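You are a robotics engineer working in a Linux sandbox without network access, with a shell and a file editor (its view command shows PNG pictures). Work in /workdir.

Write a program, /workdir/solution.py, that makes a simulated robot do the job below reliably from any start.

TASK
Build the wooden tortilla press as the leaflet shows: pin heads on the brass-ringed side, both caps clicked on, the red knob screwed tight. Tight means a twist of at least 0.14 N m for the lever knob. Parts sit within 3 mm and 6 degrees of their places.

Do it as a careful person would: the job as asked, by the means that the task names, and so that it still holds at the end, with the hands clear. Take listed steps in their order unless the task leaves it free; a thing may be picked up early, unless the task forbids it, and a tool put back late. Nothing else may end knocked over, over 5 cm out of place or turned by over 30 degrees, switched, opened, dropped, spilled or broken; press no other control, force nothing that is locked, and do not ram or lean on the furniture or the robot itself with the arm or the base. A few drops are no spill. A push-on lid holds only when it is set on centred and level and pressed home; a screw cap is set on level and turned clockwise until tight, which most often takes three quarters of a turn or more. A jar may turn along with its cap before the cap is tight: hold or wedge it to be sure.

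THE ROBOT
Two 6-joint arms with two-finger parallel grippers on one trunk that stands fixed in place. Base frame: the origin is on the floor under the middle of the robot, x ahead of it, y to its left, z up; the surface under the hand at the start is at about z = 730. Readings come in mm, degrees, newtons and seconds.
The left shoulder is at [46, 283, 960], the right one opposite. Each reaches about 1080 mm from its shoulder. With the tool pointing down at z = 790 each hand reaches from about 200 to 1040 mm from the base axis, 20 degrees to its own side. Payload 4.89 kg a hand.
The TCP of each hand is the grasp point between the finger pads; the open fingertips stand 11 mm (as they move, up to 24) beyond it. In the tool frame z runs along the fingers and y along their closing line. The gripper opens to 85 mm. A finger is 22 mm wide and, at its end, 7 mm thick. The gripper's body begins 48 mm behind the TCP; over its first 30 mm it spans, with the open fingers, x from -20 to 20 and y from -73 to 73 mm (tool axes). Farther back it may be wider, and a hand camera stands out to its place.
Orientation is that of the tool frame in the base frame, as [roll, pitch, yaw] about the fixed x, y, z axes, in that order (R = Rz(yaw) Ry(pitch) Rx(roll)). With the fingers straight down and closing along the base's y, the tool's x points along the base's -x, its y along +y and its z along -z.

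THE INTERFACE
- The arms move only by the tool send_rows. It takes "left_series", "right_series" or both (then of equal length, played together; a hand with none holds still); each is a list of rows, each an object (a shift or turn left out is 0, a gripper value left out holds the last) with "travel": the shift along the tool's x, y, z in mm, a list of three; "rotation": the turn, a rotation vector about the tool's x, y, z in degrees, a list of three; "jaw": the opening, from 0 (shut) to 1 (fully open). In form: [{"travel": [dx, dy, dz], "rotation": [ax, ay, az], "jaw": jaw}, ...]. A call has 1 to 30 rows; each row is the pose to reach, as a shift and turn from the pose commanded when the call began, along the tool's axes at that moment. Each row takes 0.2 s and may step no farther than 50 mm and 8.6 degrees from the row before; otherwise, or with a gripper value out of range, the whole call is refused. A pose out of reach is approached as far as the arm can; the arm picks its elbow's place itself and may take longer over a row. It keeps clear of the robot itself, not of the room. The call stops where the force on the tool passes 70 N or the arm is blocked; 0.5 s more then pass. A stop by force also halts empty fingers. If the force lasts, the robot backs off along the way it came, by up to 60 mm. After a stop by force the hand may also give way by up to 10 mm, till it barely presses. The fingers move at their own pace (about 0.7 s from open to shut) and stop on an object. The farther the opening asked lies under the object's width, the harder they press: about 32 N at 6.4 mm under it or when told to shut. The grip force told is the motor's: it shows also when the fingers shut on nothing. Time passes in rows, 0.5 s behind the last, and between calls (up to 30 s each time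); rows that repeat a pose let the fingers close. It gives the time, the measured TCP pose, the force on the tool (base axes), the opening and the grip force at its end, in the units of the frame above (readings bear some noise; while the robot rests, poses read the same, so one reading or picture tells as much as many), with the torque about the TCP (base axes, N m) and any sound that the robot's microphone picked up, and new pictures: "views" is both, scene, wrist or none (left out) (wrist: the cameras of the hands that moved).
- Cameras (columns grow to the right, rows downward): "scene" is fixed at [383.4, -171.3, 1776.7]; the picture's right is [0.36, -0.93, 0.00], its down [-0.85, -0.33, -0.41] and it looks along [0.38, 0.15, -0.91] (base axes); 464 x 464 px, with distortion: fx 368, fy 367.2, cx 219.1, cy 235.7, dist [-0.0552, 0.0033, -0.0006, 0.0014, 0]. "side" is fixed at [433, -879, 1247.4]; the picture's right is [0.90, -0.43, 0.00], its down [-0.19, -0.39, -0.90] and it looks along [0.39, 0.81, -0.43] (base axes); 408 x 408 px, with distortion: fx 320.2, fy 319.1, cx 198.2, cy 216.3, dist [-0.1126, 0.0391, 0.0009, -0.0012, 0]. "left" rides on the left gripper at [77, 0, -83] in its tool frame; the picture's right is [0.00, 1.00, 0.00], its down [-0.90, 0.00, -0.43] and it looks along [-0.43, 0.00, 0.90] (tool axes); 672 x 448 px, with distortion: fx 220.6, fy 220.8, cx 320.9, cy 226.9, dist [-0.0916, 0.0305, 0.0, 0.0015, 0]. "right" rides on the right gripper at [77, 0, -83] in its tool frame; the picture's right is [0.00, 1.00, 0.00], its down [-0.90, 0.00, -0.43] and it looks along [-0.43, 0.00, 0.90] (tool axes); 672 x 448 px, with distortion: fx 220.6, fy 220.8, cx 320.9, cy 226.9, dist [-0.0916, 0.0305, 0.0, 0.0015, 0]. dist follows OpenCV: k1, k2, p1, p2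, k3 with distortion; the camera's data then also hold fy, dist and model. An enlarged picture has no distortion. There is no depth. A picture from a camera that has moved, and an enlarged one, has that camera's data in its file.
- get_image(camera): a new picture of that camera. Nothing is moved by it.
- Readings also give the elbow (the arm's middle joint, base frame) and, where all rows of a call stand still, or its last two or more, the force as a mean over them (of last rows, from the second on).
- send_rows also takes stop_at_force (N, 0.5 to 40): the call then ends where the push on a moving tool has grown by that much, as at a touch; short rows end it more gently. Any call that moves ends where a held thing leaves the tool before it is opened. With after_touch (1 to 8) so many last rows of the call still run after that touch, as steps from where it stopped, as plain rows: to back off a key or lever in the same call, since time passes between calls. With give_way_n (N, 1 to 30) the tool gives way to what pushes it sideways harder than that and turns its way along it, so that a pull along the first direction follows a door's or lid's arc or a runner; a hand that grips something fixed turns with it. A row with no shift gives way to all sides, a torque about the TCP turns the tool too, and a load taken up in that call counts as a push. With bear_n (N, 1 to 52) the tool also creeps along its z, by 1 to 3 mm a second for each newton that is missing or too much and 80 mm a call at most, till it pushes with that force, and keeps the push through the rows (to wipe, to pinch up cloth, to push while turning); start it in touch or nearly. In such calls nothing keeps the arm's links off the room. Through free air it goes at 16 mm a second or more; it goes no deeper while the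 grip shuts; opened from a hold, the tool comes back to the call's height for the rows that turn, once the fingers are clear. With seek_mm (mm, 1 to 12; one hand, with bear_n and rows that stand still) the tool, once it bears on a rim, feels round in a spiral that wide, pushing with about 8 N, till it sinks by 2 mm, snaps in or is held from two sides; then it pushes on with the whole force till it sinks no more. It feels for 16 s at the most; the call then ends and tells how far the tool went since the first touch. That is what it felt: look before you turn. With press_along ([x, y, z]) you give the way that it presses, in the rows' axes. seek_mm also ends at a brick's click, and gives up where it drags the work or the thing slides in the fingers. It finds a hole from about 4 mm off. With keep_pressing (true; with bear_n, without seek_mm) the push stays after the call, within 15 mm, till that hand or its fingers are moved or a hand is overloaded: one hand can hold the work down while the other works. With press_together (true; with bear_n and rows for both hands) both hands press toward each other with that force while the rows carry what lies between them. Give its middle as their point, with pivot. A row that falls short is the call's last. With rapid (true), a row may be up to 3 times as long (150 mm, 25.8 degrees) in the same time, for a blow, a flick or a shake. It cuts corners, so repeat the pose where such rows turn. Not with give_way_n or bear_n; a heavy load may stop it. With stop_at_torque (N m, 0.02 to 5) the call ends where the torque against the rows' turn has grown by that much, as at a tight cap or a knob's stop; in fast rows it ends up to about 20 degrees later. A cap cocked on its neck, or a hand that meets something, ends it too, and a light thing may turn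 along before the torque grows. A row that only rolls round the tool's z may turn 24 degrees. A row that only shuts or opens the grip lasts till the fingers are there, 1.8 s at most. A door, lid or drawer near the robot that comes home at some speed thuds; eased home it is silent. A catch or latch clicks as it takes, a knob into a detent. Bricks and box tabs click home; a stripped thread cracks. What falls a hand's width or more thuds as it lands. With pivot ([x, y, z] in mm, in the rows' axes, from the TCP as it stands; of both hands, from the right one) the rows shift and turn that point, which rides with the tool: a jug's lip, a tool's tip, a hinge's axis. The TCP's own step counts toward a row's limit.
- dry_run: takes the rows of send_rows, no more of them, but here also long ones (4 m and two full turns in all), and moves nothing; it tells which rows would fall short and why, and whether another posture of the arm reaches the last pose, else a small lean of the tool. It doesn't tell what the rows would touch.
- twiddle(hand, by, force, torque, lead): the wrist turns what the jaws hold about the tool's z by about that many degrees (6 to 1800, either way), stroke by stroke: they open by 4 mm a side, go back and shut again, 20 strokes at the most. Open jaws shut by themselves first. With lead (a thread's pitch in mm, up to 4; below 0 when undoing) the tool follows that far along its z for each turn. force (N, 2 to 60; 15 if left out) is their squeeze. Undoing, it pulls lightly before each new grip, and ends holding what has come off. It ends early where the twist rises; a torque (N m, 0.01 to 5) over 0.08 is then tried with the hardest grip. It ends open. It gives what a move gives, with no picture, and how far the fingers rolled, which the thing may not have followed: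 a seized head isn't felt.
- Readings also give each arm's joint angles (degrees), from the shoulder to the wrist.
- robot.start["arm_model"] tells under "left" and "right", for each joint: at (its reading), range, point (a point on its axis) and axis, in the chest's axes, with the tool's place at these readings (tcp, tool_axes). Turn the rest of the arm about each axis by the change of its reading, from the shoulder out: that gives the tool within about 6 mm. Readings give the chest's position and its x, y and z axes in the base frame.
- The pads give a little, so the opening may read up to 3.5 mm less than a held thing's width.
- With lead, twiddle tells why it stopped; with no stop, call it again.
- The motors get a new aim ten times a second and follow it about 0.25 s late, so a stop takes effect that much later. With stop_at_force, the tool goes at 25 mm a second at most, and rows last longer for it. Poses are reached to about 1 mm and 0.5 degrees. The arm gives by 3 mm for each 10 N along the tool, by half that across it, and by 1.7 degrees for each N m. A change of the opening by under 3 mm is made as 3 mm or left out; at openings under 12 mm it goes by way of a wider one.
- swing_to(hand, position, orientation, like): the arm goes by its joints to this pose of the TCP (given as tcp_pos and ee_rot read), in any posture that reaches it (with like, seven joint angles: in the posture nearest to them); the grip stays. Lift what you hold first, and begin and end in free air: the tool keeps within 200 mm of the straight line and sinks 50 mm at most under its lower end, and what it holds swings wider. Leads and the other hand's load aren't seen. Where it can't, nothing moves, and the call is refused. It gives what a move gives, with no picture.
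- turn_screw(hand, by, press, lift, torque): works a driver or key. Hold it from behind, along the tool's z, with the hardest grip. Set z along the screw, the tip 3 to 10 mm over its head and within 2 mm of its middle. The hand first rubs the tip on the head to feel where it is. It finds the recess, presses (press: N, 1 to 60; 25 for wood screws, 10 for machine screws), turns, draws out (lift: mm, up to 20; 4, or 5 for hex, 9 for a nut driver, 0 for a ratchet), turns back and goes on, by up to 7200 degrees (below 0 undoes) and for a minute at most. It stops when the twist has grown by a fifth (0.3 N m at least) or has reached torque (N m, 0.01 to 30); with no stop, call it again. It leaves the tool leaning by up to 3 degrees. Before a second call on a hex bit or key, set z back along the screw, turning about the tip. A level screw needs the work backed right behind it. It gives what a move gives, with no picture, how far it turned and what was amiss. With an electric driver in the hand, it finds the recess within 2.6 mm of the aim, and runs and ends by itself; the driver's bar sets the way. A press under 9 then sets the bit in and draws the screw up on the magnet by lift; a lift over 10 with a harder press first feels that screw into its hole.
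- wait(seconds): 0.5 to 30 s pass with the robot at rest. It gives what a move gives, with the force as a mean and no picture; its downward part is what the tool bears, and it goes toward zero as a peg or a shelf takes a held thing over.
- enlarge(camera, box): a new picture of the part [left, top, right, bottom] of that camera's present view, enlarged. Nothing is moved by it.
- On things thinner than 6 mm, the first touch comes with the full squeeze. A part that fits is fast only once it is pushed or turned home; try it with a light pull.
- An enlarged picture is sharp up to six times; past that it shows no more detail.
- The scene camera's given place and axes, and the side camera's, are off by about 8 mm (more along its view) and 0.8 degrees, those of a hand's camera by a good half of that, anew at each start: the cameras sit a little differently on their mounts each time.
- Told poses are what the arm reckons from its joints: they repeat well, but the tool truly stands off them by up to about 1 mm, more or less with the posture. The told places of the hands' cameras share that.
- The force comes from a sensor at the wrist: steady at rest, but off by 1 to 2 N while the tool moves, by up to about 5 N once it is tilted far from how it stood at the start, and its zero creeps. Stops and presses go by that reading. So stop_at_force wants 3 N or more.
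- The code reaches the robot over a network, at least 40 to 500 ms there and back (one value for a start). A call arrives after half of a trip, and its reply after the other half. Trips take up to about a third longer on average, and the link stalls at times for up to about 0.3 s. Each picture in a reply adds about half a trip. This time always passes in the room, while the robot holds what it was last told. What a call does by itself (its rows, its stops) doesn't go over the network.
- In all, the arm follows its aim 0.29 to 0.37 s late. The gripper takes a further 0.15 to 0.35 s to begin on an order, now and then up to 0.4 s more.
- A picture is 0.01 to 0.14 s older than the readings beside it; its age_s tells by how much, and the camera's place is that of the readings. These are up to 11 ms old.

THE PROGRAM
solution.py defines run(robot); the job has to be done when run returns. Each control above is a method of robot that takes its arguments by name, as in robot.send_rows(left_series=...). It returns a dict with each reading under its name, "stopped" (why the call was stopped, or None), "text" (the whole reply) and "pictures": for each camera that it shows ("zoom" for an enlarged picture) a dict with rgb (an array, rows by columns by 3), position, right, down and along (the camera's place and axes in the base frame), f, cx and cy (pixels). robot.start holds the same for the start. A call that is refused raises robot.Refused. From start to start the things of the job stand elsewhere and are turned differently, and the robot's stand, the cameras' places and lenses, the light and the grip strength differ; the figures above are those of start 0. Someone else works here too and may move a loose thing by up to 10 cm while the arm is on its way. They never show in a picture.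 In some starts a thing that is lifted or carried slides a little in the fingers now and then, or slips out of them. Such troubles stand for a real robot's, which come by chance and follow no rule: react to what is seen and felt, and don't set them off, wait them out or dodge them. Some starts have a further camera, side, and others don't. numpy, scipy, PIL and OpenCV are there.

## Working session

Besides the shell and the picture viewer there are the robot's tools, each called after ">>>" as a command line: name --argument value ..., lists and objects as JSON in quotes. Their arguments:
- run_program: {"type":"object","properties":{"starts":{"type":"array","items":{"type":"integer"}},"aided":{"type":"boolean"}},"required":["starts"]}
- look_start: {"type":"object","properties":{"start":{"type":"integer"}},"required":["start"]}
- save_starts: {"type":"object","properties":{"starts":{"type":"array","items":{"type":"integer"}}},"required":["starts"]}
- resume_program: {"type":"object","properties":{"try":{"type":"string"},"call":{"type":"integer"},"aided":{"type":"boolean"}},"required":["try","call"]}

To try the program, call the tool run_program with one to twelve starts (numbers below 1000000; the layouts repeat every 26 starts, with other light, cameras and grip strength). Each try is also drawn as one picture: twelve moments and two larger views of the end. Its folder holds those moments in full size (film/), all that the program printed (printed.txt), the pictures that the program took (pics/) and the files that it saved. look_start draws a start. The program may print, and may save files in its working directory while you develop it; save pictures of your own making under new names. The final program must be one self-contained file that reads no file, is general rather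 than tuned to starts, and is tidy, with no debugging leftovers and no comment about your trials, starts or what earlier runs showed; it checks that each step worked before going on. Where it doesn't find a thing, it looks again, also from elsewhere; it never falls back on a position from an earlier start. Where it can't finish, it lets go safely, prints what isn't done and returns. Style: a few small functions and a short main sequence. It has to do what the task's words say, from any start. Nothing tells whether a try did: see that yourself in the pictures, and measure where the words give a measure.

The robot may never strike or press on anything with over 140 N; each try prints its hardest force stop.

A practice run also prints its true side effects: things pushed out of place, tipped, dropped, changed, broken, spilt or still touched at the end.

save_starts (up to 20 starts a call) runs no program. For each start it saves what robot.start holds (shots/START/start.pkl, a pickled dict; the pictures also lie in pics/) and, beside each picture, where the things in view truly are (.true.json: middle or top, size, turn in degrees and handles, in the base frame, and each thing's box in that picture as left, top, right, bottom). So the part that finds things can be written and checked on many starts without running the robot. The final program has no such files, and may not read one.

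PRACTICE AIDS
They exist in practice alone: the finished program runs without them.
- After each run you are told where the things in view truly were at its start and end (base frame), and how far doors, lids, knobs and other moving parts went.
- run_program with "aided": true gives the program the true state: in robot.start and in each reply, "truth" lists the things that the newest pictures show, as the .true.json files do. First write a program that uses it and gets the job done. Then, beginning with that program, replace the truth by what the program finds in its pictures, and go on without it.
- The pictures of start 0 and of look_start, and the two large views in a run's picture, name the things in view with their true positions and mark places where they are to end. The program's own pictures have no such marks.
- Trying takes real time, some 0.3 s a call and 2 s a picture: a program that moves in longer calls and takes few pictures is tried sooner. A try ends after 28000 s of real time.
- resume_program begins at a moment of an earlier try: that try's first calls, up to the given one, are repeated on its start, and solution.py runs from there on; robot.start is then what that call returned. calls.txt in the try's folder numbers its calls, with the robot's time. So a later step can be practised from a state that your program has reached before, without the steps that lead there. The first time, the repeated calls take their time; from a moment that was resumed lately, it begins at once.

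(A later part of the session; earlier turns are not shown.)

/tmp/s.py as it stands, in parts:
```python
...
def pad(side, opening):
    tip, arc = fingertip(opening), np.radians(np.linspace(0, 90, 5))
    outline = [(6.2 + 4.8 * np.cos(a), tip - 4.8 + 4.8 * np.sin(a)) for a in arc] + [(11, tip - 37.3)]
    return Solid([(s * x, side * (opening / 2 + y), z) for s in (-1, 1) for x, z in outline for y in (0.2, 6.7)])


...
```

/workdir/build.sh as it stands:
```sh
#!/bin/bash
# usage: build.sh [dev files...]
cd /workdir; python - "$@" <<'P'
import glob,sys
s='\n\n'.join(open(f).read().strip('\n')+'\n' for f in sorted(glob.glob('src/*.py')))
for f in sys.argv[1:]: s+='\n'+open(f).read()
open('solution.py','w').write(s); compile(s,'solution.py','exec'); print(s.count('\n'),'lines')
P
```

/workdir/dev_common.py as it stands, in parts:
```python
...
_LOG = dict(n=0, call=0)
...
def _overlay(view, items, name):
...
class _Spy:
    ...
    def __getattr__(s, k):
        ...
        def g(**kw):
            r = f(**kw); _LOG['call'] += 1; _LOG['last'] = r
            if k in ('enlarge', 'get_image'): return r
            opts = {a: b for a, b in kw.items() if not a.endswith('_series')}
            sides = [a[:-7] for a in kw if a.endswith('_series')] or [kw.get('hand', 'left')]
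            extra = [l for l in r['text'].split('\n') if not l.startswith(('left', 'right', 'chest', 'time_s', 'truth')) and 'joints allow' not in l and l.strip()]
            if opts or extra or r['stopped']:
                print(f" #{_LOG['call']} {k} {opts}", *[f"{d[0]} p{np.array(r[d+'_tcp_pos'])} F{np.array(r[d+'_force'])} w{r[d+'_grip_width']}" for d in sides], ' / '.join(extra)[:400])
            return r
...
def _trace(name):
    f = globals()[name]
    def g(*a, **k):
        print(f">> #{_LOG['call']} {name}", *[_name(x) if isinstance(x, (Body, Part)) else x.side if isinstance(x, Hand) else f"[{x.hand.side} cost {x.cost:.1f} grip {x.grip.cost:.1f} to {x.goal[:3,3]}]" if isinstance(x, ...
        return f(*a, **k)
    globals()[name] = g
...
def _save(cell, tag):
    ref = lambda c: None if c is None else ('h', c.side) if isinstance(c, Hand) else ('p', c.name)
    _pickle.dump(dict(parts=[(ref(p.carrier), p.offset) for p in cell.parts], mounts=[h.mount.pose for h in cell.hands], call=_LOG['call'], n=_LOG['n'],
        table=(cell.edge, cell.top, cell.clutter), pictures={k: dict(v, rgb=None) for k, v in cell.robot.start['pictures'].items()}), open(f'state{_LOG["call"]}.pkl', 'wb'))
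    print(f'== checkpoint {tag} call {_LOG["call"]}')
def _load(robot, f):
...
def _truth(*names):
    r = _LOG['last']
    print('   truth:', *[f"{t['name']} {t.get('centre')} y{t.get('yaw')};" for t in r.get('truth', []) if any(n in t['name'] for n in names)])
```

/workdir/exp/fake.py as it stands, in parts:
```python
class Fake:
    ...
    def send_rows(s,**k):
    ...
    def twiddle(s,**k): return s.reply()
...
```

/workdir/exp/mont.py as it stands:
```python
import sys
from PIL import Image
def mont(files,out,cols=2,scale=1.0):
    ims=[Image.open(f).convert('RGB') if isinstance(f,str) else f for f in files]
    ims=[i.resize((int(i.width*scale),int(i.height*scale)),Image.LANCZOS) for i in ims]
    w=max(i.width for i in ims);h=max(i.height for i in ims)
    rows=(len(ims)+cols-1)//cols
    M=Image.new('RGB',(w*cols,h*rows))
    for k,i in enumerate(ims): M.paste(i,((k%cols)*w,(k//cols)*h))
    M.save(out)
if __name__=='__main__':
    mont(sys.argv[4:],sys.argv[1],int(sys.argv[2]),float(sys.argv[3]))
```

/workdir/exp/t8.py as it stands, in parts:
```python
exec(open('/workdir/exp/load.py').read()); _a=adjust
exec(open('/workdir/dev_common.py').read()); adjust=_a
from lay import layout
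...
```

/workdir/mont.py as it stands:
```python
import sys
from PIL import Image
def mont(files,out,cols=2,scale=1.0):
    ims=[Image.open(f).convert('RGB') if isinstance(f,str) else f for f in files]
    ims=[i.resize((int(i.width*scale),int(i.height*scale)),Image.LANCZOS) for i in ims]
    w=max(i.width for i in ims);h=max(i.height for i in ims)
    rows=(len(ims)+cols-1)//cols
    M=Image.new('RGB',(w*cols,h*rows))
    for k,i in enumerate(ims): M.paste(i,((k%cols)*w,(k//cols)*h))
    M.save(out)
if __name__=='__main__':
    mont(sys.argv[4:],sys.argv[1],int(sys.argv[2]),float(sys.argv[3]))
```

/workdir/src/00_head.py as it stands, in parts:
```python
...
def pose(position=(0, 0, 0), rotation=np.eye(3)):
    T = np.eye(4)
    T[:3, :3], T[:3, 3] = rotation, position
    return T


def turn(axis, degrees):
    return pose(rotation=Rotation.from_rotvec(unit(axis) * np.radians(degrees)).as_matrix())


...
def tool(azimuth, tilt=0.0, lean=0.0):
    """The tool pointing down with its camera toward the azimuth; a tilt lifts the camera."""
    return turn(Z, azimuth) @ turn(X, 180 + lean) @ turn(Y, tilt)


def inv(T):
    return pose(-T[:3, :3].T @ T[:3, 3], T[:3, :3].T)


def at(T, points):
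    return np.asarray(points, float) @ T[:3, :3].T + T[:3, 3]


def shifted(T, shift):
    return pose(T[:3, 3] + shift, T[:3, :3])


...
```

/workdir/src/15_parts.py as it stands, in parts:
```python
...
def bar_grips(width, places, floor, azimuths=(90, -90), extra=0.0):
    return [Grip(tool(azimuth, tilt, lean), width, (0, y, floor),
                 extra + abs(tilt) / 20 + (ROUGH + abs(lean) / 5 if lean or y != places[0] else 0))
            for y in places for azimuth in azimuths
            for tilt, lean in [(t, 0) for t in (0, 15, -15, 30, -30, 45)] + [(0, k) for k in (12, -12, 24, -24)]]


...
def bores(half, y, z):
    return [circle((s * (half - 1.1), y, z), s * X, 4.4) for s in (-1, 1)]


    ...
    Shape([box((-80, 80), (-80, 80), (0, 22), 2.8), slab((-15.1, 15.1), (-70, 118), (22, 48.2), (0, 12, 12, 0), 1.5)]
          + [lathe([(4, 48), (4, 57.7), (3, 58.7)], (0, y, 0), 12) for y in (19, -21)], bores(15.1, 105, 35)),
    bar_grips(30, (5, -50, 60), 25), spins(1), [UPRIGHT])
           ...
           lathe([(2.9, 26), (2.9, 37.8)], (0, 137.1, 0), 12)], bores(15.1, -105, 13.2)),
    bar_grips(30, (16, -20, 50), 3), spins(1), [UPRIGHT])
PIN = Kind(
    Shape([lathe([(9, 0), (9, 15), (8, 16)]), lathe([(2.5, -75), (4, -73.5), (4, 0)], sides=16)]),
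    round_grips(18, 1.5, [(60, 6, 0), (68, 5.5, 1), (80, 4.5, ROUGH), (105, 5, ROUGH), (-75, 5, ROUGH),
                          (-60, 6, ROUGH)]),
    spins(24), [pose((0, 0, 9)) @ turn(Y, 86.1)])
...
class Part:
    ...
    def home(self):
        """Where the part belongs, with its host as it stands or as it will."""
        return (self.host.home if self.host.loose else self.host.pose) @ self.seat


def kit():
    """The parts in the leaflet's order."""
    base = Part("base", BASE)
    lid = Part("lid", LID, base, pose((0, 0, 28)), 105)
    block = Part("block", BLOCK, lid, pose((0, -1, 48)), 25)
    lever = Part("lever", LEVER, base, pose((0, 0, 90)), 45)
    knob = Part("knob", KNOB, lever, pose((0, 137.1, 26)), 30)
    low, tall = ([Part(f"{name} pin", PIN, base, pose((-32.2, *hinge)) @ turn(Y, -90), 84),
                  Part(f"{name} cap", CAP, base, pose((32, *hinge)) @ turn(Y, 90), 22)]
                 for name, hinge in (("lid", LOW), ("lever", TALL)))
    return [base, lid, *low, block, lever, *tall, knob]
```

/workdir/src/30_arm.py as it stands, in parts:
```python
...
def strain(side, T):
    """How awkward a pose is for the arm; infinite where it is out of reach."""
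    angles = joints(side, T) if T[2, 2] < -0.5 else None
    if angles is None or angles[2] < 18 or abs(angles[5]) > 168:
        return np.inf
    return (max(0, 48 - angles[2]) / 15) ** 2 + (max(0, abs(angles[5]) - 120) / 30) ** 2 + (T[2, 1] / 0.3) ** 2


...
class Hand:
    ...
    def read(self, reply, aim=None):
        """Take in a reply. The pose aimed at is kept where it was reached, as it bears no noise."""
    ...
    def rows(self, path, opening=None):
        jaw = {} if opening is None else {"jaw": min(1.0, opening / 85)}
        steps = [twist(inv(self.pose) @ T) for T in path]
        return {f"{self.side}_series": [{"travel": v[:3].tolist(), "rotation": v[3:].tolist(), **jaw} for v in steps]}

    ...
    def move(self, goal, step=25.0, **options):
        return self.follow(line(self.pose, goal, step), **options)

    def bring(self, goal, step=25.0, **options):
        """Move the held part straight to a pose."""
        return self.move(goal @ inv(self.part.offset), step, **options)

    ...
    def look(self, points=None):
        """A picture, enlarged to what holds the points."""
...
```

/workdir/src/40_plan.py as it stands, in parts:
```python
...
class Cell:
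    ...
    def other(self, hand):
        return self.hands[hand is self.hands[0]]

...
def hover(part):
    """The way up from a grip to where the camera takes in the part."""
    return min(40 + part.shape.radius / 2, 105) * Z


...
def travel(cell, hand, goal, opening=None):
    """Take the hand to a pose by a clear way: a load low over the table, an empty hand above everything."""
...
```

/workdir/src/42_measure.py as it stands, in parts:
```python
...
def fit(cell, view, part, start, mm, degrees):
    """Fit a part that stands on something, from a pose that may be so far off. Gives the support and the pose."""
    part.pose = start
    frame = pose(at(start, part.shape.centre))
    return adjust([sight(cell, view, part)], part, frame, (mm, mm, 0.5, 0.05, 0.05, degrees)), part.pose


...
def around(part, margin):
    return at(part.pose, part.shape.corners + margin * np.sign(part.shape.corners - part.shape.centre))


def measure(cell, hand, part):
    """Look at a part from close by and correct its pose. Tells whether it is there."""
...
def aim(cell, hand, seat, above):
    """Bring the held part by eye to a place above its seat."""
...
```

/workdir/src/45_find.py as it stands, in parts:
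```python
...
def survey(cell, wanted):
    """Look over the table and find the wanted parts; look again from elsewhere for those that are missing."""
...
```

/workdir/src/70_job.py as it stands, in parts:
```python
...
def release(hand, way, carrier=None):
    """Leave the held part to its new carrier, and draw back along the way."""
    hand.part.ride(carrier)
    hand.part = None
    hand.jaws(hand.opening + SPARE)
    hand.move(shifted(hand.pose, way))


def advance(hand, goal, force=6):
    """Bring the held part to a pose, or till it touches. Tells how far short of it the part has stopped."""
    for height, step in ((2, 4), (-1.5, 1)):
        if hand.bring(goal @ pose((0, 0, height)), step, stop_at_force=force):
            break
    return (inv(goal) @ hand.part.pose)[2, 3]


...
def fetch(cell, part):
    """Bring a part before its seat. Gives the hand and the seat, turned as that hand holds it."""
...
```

View /workdir/v/a.png

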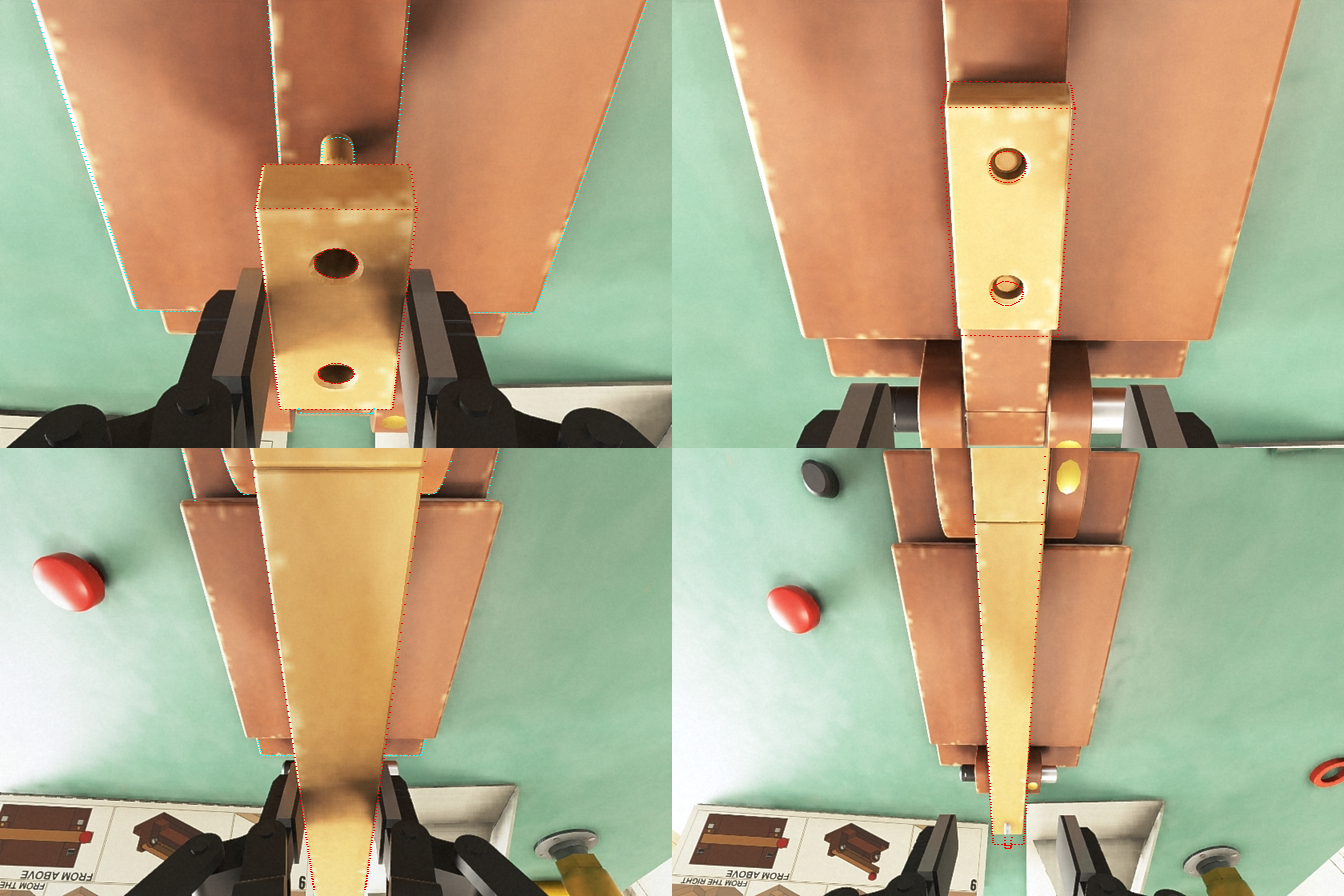

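View /workdir/runs/012_start0/film.png

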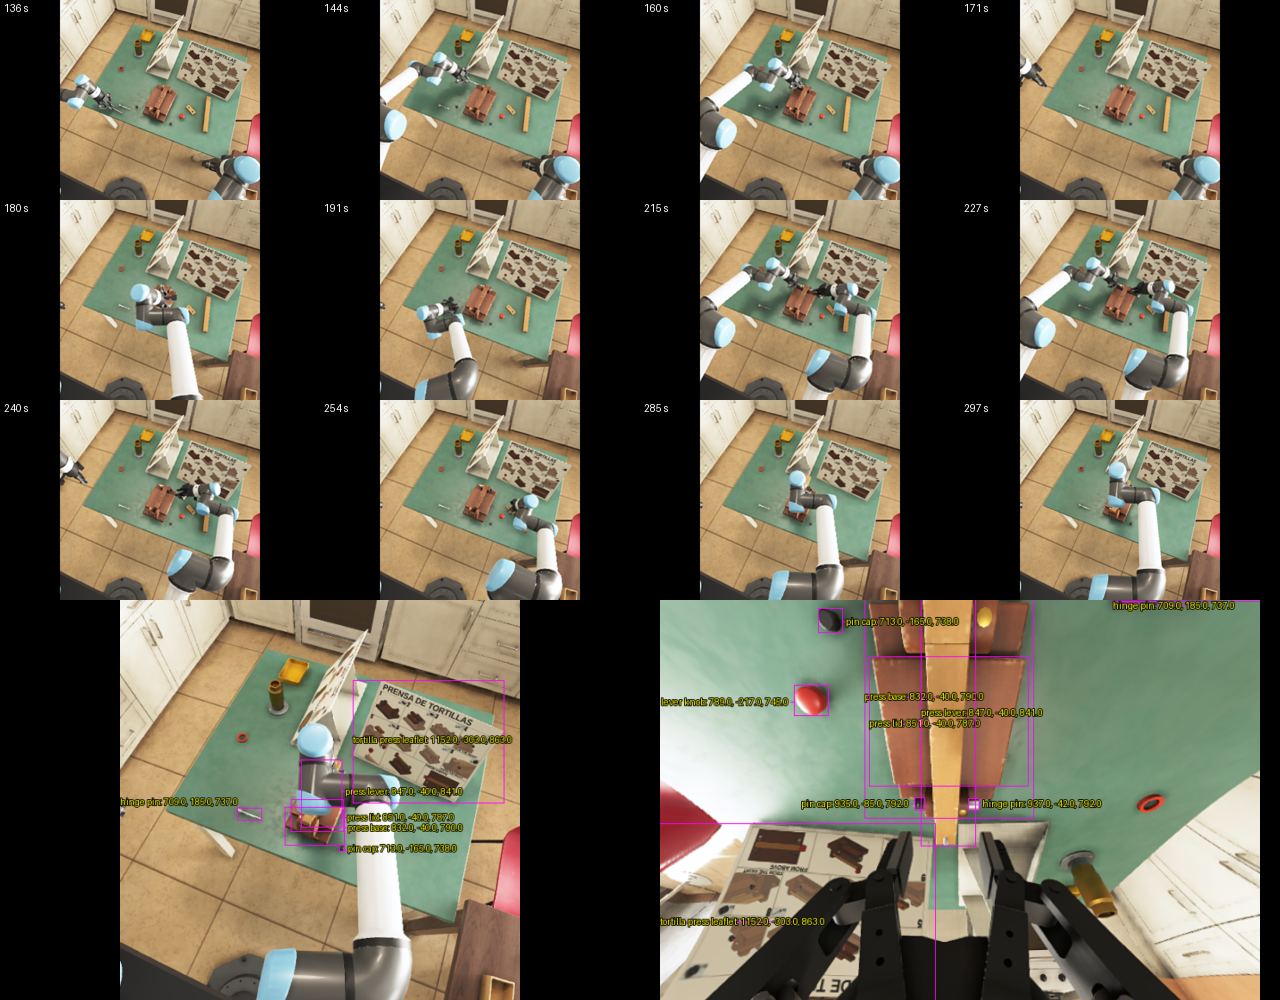

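```bash
cd /workdir && python - <<'E'
s=open('dev_common.py').read()
s=s.replace("""F{np.array(r[d+'_force'])} w""","""F{np.array(r[d+'_force'])} T{np.array(r[d+'_torque'])} w""")
s=s.replace("' / '.join(extra)[:400]","' / '.join(extra).replace('the force on the tool changed by as much as was asked; the commanded pose now lies on the row\\'s line, as far along as the tool got','touch')[:400]")
open('dev_common.py','w').write(s)
E
cat > exp/m1.py <<'E'
def run(robot):
    robot=_Spy(robot); cell=_load(robot,'/workdir/runs/012_start0/state152.pkl')
    base,lid,pin,cap,block,lever,pin2,cap2,knob=cell.parts
    block.pose=block.home
    hand=lever.carrier; eye=cell.other(hand)
    T=base.pose@pose((-190,-70,130))@tool(180,55)
    travel(cell,eye,T,85)
    seat=lever.seat
    def peek():
        v=eye.look(at(base.pose,list(product((-30,30),(-125,40),(70,150))))); _overlay(v,[(base,[lever,lid,block],(0,0,255)),(lever,[base],(255,0,0))],f'p{_LOG["call"]}.png')
    peek()
    for d in (34,31,28,25,20,15,10,6,3,1,0):
        if hand.bring(base.pose@seat@pose((0,0,d)),1.5,stop_at_force=6): break
        if d==20: peek()
    peek()
    release(hand,hover(lever),base)
    peek(); _truth('lever')
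E
./build.sh dev_common.py exp/m1.py
```

```text
1148 lines
```

>>> resume_program --try "012_start0" --call 152 --aided true

```text
start 0: the program crashed; ended at 289 s after 0 calls; force stops 0; side effects: tp lever is still touched; picture: runs/013_start0/film.png
truly, at the start (base frame, mm): press base middle [831.0, -42.0, 790.0], turned -94.0 degrees; press lid middle [900.0, 192.0, 759.0], turned 139.0 degrees; pressure block middle [863.0, -262.0, 737.0], turned 148.0 degrees; press lever middle [873.0, -376.0, 749.0], turned -82.0 degrees; hinge pin middle [662.0, 221.0, 737.0], turned 7.0 degrees; hinge pin middle [709.0, 185.0, 737.0], turned 14.0 degrees; lever knob middle [789.0, -217.0, 745.0], turned -44.0 degrees; pin cap middle [743.0, 105.0, 738.0], turned 86.0 degrees; pin cap middle [713.0, -165.0, 738.0], turned 142.0 degrees
truly, at the end (base frame, mm): press base middle [832.0, -40.0, 790.0], turned -93.0 degrees; press lid middle [851.0, -40.0, 787.0], turned -93.0 degrees; pressure block middle [832.0, -38.0, 813.0], turned 87.0 degrees; press lever middle [847.0, -40.0, 884.0], turned -93.0 degrees; hinge pin middle [937.0, -42.0, 792.0], turned -3.0 degrees; hinge pin middle [709.0, 185.0, 737.0], turned 14.0 degrees; lever knob middle [789.0, -217.0, 745.0], turned -44.0 degrees; pin cap middle [935.0, -85.0, 792.0], turned -3.0 degrees; pin cap middle [713.0, -165.0, 738.0], turned 142.0 degrees; tortilla press leaflet middle [1152.0, -303.0, 863.0], turned -98.0 degrees; check valve leaflet middle [1255.0, 71.0, 863.0], turned 180.0 degrees
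Traceback (most recent call last):
  File "solution.py", line 1138, in run
    travel(cell,eye,T,85)
    ~~~~~~^^^^^^^^^^^^^^^
  File "solution.py", line 789, in travel
    raise Trouble(f"no clear way for the {hand.side} hand")
<run_path>.Trouble: no clear way for the left hand
```

```bash
cd /workdir && python - <<'E'
s=open('exp/m1.py').read()
s=s.replace("T=base.pose@pose((-190,-70,130))@tool(180,55)","T=min((pin2.home@s@pose((0,0,110))@PIN.grips[0].pose for s in PIN.spins),key=lambda T:strain('left',T)); T=shifted(T,(20,0,10))")
open('exp/m1.py','w').write(s)
E
./build.sh dev_common.py exp/m1.py
```

```text
1148 lines
```

>>> resume_program --try "012_start0" --call 152 --aided true

```text
start 0: the program ran to its end; ended at 315 s after 18 calls; force stops 0; side effects: none; picture: runs/014_start0/film.png
truly, at the start (base frame, mm): press base middle [831.0, -42.0, 790.0], turned -94.0 degrees; press lid middle [900.0, 192.0, 759.0], turned 139.0 degrees; pressure block middle [863.0, -262.0, 737.0], turned 148.0 degrees; press lever middle [873.0, -376.0, 749.0], turned -82.0 degrees; hinge pin middle [662.0, 221.0, 737.0], turned 7.0 degrees; hinge pin middle [709.0, 185.0, 737.0], turned 14.0 degrees; lever knob middle [789.0, -217.0, 745.0], turned -44.0 degrees; pin cap middle [743.0, 105.0, 738.0], turned 86.0 degrees; pin cap middle [713.0, -165.0, 738.0], turned 142.0 degrees
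truly, at the end (base frame, mm): press base middle [832.0, -40.0, 790.0], turned -93.0 degrees; press lid middle [851.0, -40.0, 787.0], turned -93.0 degrees; pressure block middle [832.0, -38.0, 813.0], turned 87.0 degrees; press lever middle [848.0, -41.0, 839.0], turned -93.0 degrees; hinge pin middle [937.0, -42.0, 792.0], turned -3.0 degrees; hinge pin middle [709.0, 185.0, 737.0], turned 14.0 degrees; lever knob middle [789.0, -217.0, 745.0], turned -44.0 degrees; pin cap middle [935.0, -85.0, 792.0], turned -3.0 degrees; pin cap middle [713.0, -165.0, 738.0], turned 142.0 degrees; rubber seal middle [1000.0, 360.0, 734.0], turned 0.0 degrees; tortilla press leaflet middle [1152.0, -303.0, 863.0], turned -98.0 degrees; check valve leaflet middle [1255.0, 71.0, 863.0], turned 180.0 degrees
 #155 send_rows {'stop_at_force': 6} r p[845.9 -40.7 882.3] F[-0.6  0.9 -1.7] T[-0.12 -0.11 -0.01] w29.9 
 #156 send_rows {'stop_at_force': 6} r p[845.9 -40.5 879.6] F[ 0.2  0.1 -0.9] T[-0.01  0.05  0.03] w29.9 
 #157 send_rows {'stop_at_force': 6} r p[845.8 -41.1 877.8] F[ 0.7 -0.2  1.4] T[-0.16  0.31  0.11] w29.9 
 #158 send_rows {'stop_at_force': 6} r p[846. -41. 874.] F[1.6 0.4 1.2] T[-0.14  0.31  0.04] w29.9 
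 #159 send_rows {'stop_at_force': 6} r p[846.7 -40.5 869. ] F[-0.2  0.7 -2. ] T[-0.11 -0.04 -0.01] w29.9 
 #161 send_rows {'stop_at_force': 6} r p[845.9 -40.5 863.5] F[-0.3  0.7 -2.4] T[-0.1  -0.08  0.  ] w29.9 
 #162 send_rows {'stop_at_force': 6} r p[846.1 -40.6 859. ] F[-0.4  0.8 -2.1] T[-0.12 -0.06 -0.02] w29.9 
 #163 send_rows {'stop_at_force': 6} r p[846.2 -40.6 855. ] F[-0.2  1.  -0.9] T[-0.16  0.   -0.02] w29.9 
 #164 send_rows {'stop_at_force': 6} r p[846.3 -40.6 851.7] F[-0.2  0.7 -1.7] T[-0.1  -0.03 -0.01] w29.9 
 #165 send_rows {'stop_at_force': 6} r p[846.5 -40.7 849.7] F[ 0.   1.  -1.7] T[-0.14  0.   -0.01] w29.9 
 #166 send_rows {'stop_at_force': 6} r p[846.5 -40.5 849. ] F[-0.1  0.6 -1.5] T[-0.1  -0.03  0.  ] w29.9 
   truth: press lever [848.0, -41.0, 839.0] y-93.0; lever knob [789.0, -217.0, 745.0] y-44.0;
```

```bash
cd /workdir && python mont.py v/a.png 2 1 runs/014_start0/p*.png
```

```text
(no output)
```

View /workdir/v/a.png

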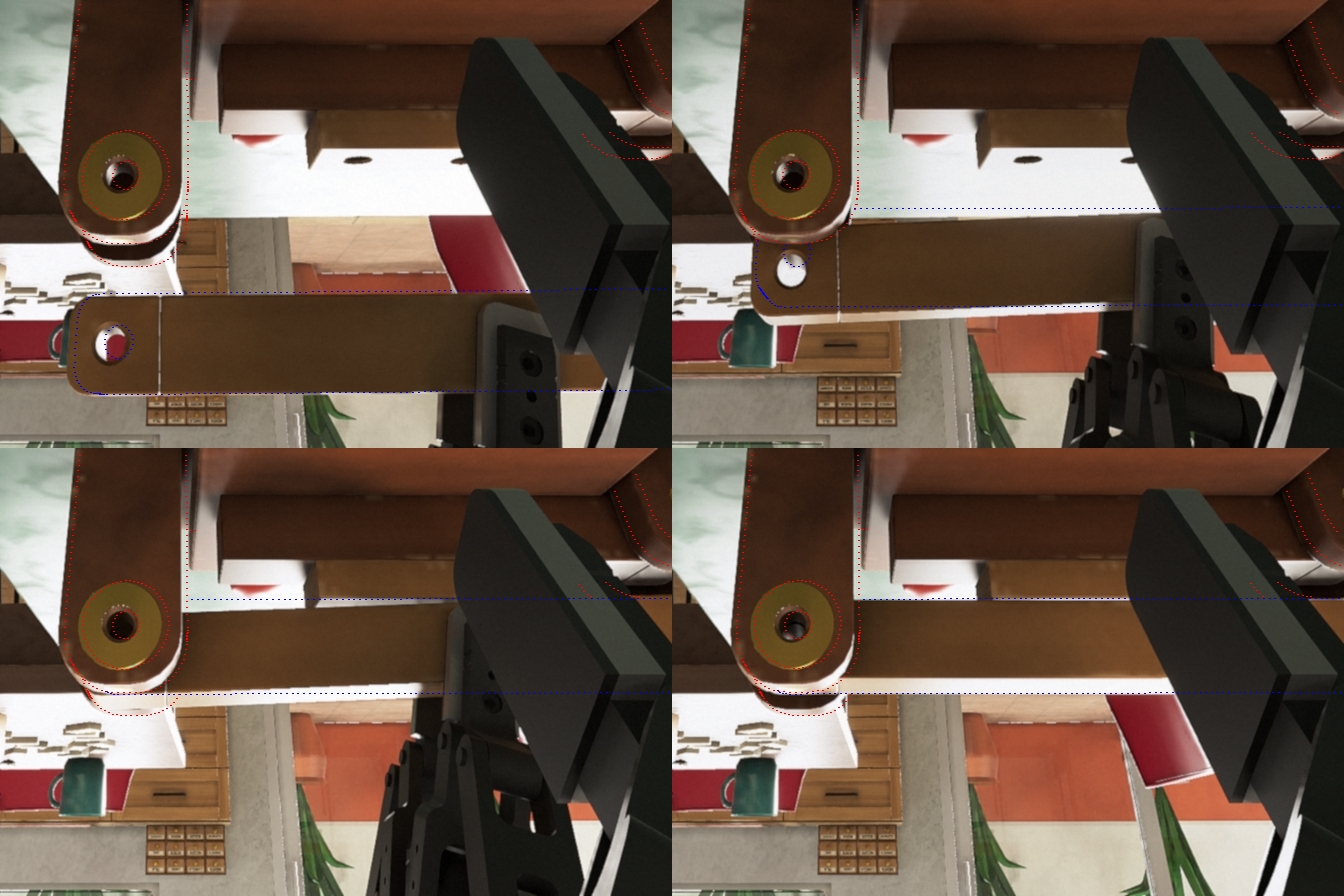

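```bash
cd /workdir && python - <<'E'
s=open('src/15_parts.py').read()
s=s.replace("bar_grips(30, (16, -20, 50), 3)","bar_grips(30, (-24, 16, 50), 3)")
s=s.replace("for y in (19, -21)]","for y in (20, -20)]").replace('BLOCK, lid, pose((0, -1, 48)), 25)','BLOCK, lid, pose((0, 0, 48)), 25)')
s=s.replace("pose((-32.2, *hinge)) @ turn(Y, -90), 84)","pose((-32.2, *hinge)) @ turn(Y, -90), 95)")
s=s.replace("s * X, 4.4) for s","s * X, 4.6) for s")
open('src/15_parts.py','w').write(s)
E
cat > exp/m1.py <<'E'
for _n in ('take','shift','fetch','aim','release'): _trace(_n)
def run(robot):
    robot=_Spy(robot); cell=_load(robot,'/workdir/runs/012_start0/state152.pkl'); _LOG['call']=170
    base,lid,pin,cap,block,lever,pin2,cap2,knob=cell.parts
    block.pose=block.home; lever.carrier.part=None; lever.carrier=base; lever.offset=lever.seat
    def resurvey():
        _LOG['on']=False; survey(cell,[p for p in cell.parts if p.loose]); _LOG['on']=True
    def get(part):
        for _ in range(3):
            try: return fetch(cell,part)
            except Trouble as e:
                print('TROUBLE',e); resurvey()
    def clickon(hand,seat,pin):
        back=cell.other(hand)
        head=min((pin.home@s for s in PIN.spins),key=lambda S:strain(back.side,S@PIN.grips[0].pose))
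        R=pose(rotation=(head@PIN.grips[0].pose)[:3,:3]); c=at(R,pad(1,0).corners); out=head[:3,2]
        tip=c[(c@out).argmin()]; tip-=R[:3,1]*(tip@R[:3,1])
        T=shifted(R,at(head,(0,0,16))-tip)
        travel(cell,back,shifted(T,15*out),0)
        back.move(shifted(T,-3*out),1,stop_at_force=3); print('back short',(back.pose[:3,3]-T[:3,3])@out)
        goal=base.pose@seat
        print('cap short',advance(hand,goal,5))
        r=robot.send_rows(**hand.rows([shifted(hand.pose,out*k*.7) for k in range(1,16)]),**back.rows([shifted(back.pose,-out*k*.7) for k in range(1,16)]),stop_at_force=28)
        hand.read(r); back.read(r)
        back.move(shifted(back.pose,20*out))
        release(hand,40*goal[:3,2],base)
        measure(cell,hand,base); _truth('lid','base','pin')
    def ring(hand,seat):
        v=hand.look(at(base.pose@seat,list(product((-30,30),(-30,30),(0,))))); fit(cell,v,base,base.pose,1,.3)
    hand,seat=get(pin2)
    ring(hand,seat)
    hand.bring(base.pose@seat@pose((0,0,80)))
    _save(cell,'pin2 aimed')
    goal=base.pose@seat
    for d in (65,50,35,20):
        if hand.bring(goal@pose((0,0,d)),2.5,stop_at_force=5): break
    print(advance(hand,goal,5))
    release(hand,40*goal[:3,2],base)
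    measure(cell,hand,base); _truth('lid','base','pin')
    hand,seat=get(cap2)
    ring(hand,seat)
    hand.bring(base.pose@seat@pose((0,0,18)))
    _save(cell,'cap2 aimed')
    clickon(hand,seat,pin2)
    hand,seat=get(knob)
    aim(cell,hand,seat,(0,0,knob.run))
    _save(cell,'knob aimed')
    goal=lever.pose@seat
    hand.bring(goal@pose((0,0,15)))
    hand.bring(goal,1,stop_at_force=5); print('short',(inv(goal)@knob.pose)[:3,3]); _truth('knob')
    _save(cell,'knob on')
    for k in range(4):
        r=robot.twiddle(hand=hand.side,by=720,force=15,torque=0.2,lead=1.0); hand.read(r)
        print('short',(inv(goal)@knob.pose)[:3,3]); hand.look(around(knob,20)); _truth('knob','base')
E
./build.sh dev_common.py exp/m1.py
```

```text
1185 lines
```

>>> resume_program --try "014_start0" --call 170 --aided true

```text
start 0: the program crashed; ended at 483 s after 71 calls; force stops 0; side effects: none; picture: runs/015_start0/film.png
truly, at the start (base frame, mm): press base middle [831.0, -42.0, 790.0], turned -94.0 degrees; press lid middle [900.0, 192.0, 759.0], turned 139.0 degrees; pressure block middle [863.0, -262.0, 737.0], turned 148.0 degrees; press lever middle [873.0, -376.0, 749.0], turned -82.0 degrees; hinge pin middle [662.0, 221.0, 737.0], turned 7.0 degrees; hinge pin middle [709.0, 185.0, 737.0], turned 14.0 degrees; lever knob middle [789.0, -217.0, 745.0], turned -44.0 degrees; pin cap middle [743.0, 105.0, 738.0], turned 86.0 degrees; pin cap middle [713.0, -165.0, 738.0], turned 142.0 degrees
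truly, at the end (base frame, mm): press base middle [833.0, -34.0, 790.0], turned -95.0 degrees; press lid middle [852.0, -35.0, 787.0], turned -95.0 degrees; pressure block middle [833.0, -33.0, 813.0], turned 85.0 degrees; press lever middle [849.0, -36.0, 839.0], turned -95.0 degrees; hinge pin middle [938.0, -40.0, 792.0], turned -5.0 degrees; hinge pin middle [728.0, -24.0, 832.0], turned -5.0 degrees; lever knob middle [789.0, -217.0, 745.0], turned -44.0 degrees; pin cap middle [934.0, -83.0, 792.0], turned -5.0 degrees; pin cap middle [725.0, -67.0, 832.0], turned -5.0 degrees; domino box middle [400.0, -730.0, 775.0], turned 4.0 degrees
e': 5} l p[729.9  18.9 851.1] F[ 0.6  0.6 -1.6] T[-0.08  0.03 -0.08] w17.2 stopped in row 4 (left hand): touch
0.8741803571083508
>> #186 release left  base
   fit o031 f353 base sup 0.86 [-0.77  0.66  0.03 -0.01  0.01 -0.45]
   fit o031 f353 base sup 0.64 [ 0.77 -0.65  0.03 -0.   -0.   -0.43]
   truth: press base [832.0, -40.0, 790.0] y-93.0; press lid [851.0, -40.0, 787.0] y-93.0; hinge pin [937.0, -42.0, 792.0] y-3.0; hinge pin [727.0, -32.0, 832.0] y-4.0; pin cap [935.0, -85.0, 792.0] y-3.0; pin cap [713.0, -165.0, 738.0] y142.0;
>> #189 fetch  lever cap
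>> #189 take  [right cost 2.3 grip 0.0 to [725.93 -66.2  833.3 ]] lever cap
   fit o032 f1280 lever cap sup 0.97 [ 0.5   1.09 -0.04  0.   -0.    0.25]
 #195 send_rows {'stop_at_force': 8} r p[ 718.3 -173.6  754.9] F[2.9 1.4 1. ] T[-0.24  0.24  0.23] w34.5 
   fit o033 f1017 base sup 0.98 [-0.31  0.66  0.28 -0.01 -0.   -0.02]
== checkpoint cap2 aimed call 201
 #203 send_rows {'stop_at_force': 3} l p[732.3  34.6 846.6] F[ 0.5  0.1 -0.6] T[ 0.04  0.06 -0.08] w0.0 stopped in row 18 (left hand): touch
back short 0.2559903370481008
 #204 send_rows {'stop_at_force': 5} r p[724.  -93.5 842.9] F[ 2.2  0.7 -0.5] T[-0.05  0.19  0.15] w17.7 
 #205 send_rows {'stop_at_force': 5} r p[724.9 -91.6 843. ] F[ 2.  -2.2 -0.3] T[-0.12  0.2   0.14] w17.7 
cap short -1.4999999999999645
 #206 send_rows {'stop_at_force': 28} r p[725.  -90.7 844. ] F[ -2.9 -27.2   0.6] T[-0.3   0.25  0.24] w17.7 l p[733.2  34.7 847.6] F[-1.1 27.4  0. ] T[ 0.37  0.09 -0.15] w0.0 heard: snap
>> #207 release right  base
   fit o034 f331 base sup 0.95 [-6.09  0.32 -0.04  0.    0.01 -1.21]
   fit o034 f331 base sup 0.60 [ 6.2  -0.35 -0.15  0.01 -0.   -1.26]
   truth: press base [833.0, -34.0, 790.0] y-95.0; press lid [852.0, -35.0, 787.0] y-95.0; hinge pin [938.0, -40.0, 792.0] y-5.0; hinge pin [728.0, -24.0, 832.0] y-5.0; pin cap [934.0, -83.0, 792.0] y-5.0; pin cap [725.0, -67.0, 832.0] y-5.0;
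>> #210 fetch  knob
TROUBLE no grip on the knob is in reach
>> #221 fetch  knob
TROUBLE no grip on the knob is in reach
>> #231 fetch  knob
TROUBLE no grip on the knob is in reach
Traceback (most recent call last):
  File "solution.py", line 1176, in run
    hand,seat=get(knob)
    ^^^^^^^^^
TypeError: cannot unpack non-iterable NoneType object
```

```bash
cd /workdir && cat runs/015_start0/printed.txt | cut -c1-330 | head -70
```

```text
>> #170 fetch  lever pin
>> #170 take  [left cost 2.6 grip 0.0 to [730.18  -2.66 832.94]] lever pin
   fit o029 f754 lever pin sup 0.84 [ 0.37 -0.88  0.95 -3.57  0.    0.24]
   fit o029 f754 lever pin sup 0.55 [ 0.    1.61 -0.59 -3.78  0.    0.26]
 #175 send_rows {'stop_at_force': 8} l p[707.5 234.1 757.6] F[ 0.6 -0.1 -0.6] T[ 0.01  0.03 -0.07] w34.0 
   fit o030 f1268 base sup 0.77 [ 1.   -1.52  0.3  -0.01  0.    0.02]
== checkpoint pin2 aimed call 180
 #181 send_rows {'stop_at_force': 5} l p[732.6  83.4 851.1] F[ 1.5  0.  -1.8] T[ 0.12 -0.01  0.01] w17.2 
 #182 send_rows {'stop_at_force': 5} l p[732.1  68.7 850.5] F[ 0.6  0.  -1.4] T[-0.01  0.03 -0.07] w17.2 
 #183 send_rows {'stop_at_force': 5} l p[731.4  53.  851. ] F[ 0.5 -0.1 -1.6] T[ 0.    0.02 -0.07] w17.2 
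 #184 send_rows {'stop_at_force': 5} l p[730.3  38.8 851. ] F[ 1.4 -0.2 -1.8] T[ 0.03  0.13 -0.11] w17.2 
 #185 send_rows {'stop_at_force': 5} l p[729.5  21.  850.8] F[ 0.8  0.4 -1.2] T[-0.03  0.07 -0.07] w17.2 
 #186 send_rows {'stop_at_force': 5} l p[729.9  18.9 851.1] F[ 0.6  0.6 -1.6] T[-0.08  0.03 -0.08] w17.2 stopped in row 4 (left hand): touch
0.8741803571083508
>> #186 release left  base
   fit o031 f353 base sup 0.86 [-0.77  0.66  0.03 -0.01  0.01 -0.45]
   fit o031 f353 base sup 0.64 [ 0.77 -0.65  0.03 -0.   -0.   -0.43]
   truth: press base [832.0, -40.0, 790.0] y-93.0; press lid [851.0, -40.0, 787.0] y-93.0; hinge pin [937.0, -42.0, 792.0] y-3.0; hinge pin [727.0, -32.0, 832.0] y-4.0; pin cap [935.0, -85.0, 792.0] y-3.0; pin cap [713.0, -165.0, 738.0] y142.0;
>> #189 fetch  lever cap
>> #189 take  [right cost 2.3 grip 0.0 to [725.93 -66.2  833.3 ]] lever cap
   fit o032 f1280 lever cap sup 0.97 [ 0.5   1.09 -0.04  0.   -0.    0.25]
 #195 send_rows {'stop_at_force': 8} r p[ 718.3 -173.6  754.9] F[2.9 1.4 1. ] T[-0.24  0.24  0.23] w34.5 
   fit o033 f1017 base sup 0.98 [-0.31  0.66  0.28 -0.01 -0.   -0.02]
== checkpoint cap2 aimed call 201
 #203 send_rows {'stop_at_force': 3} l p[732.3  34.6 846.6] F[ 0.5  0.1 -0.6] T[ 0.04  0.06 -0.08] w0.0 stopped in row 18 (left hand): touch
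back short 0.2559903370481008
 #204 send_rows {'stop_at_force': 5} r p[724.  -93.5 842.9] F[ 2.2  0.7 -0.5] T[-0.05  0.19  0.15] w17.7 
 #205 send_rows {'stop_at_force': 5} r p[724.9 -91.6 843. ] F[ 2.  -2.2 -0.3] T[-0.12  0.2   0.14] w17.7 
cap short -1.4999999999999645
 #206 send_rows {'stop_at_force': 28} r p[725.  -90.7 844. ] F[ -2.9 -27.2   0.6] T[-0.3   0.25  0.24] w17.7 l p[733.2  34.7 847.6] F[-1.1 27.4  0. ] T[ 0.37  0.09 -0.15] w0.0 heard: snap
>> #207 release right  base
   fit o034 f331 base sup 0.95 [-6.09  0.32 -0.04  0.    0.01 -1.21]
   fit o034 f331 base sup 0.60 [ 6.2  -0.35 -0.15  0.01 -0.   -1.26]
   truth: press base [833.0, -34.0, 790.0] y-95.0; press lid [852.0, -35.0, 787.0] y-95.0; hinge pin [938.0, -40.0, 792.0] y-5.0; hinge pin [728.0, -24.0, 832.0] y-5.0; pin cap [934.0, -83.0, 792.0] y-5.0; pin cap [725.0, -67.0, 832.0] y-5.0;
>> #210 fetch  knob
TROUBLE no grip on the knob is in reach
>> #221 fetch  knob
TROUBLE no grip on the knob is in reach
>> #231 fetch  knob
TROUBLE no grip on the knob is in reach
Traceback (most recent call last):
  File "solution.py", line 1176, in run
    hand,seat=get(knob)
    ^^^^^^^^^
TypeError: cannot unpack non-iterable NoneType object
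```

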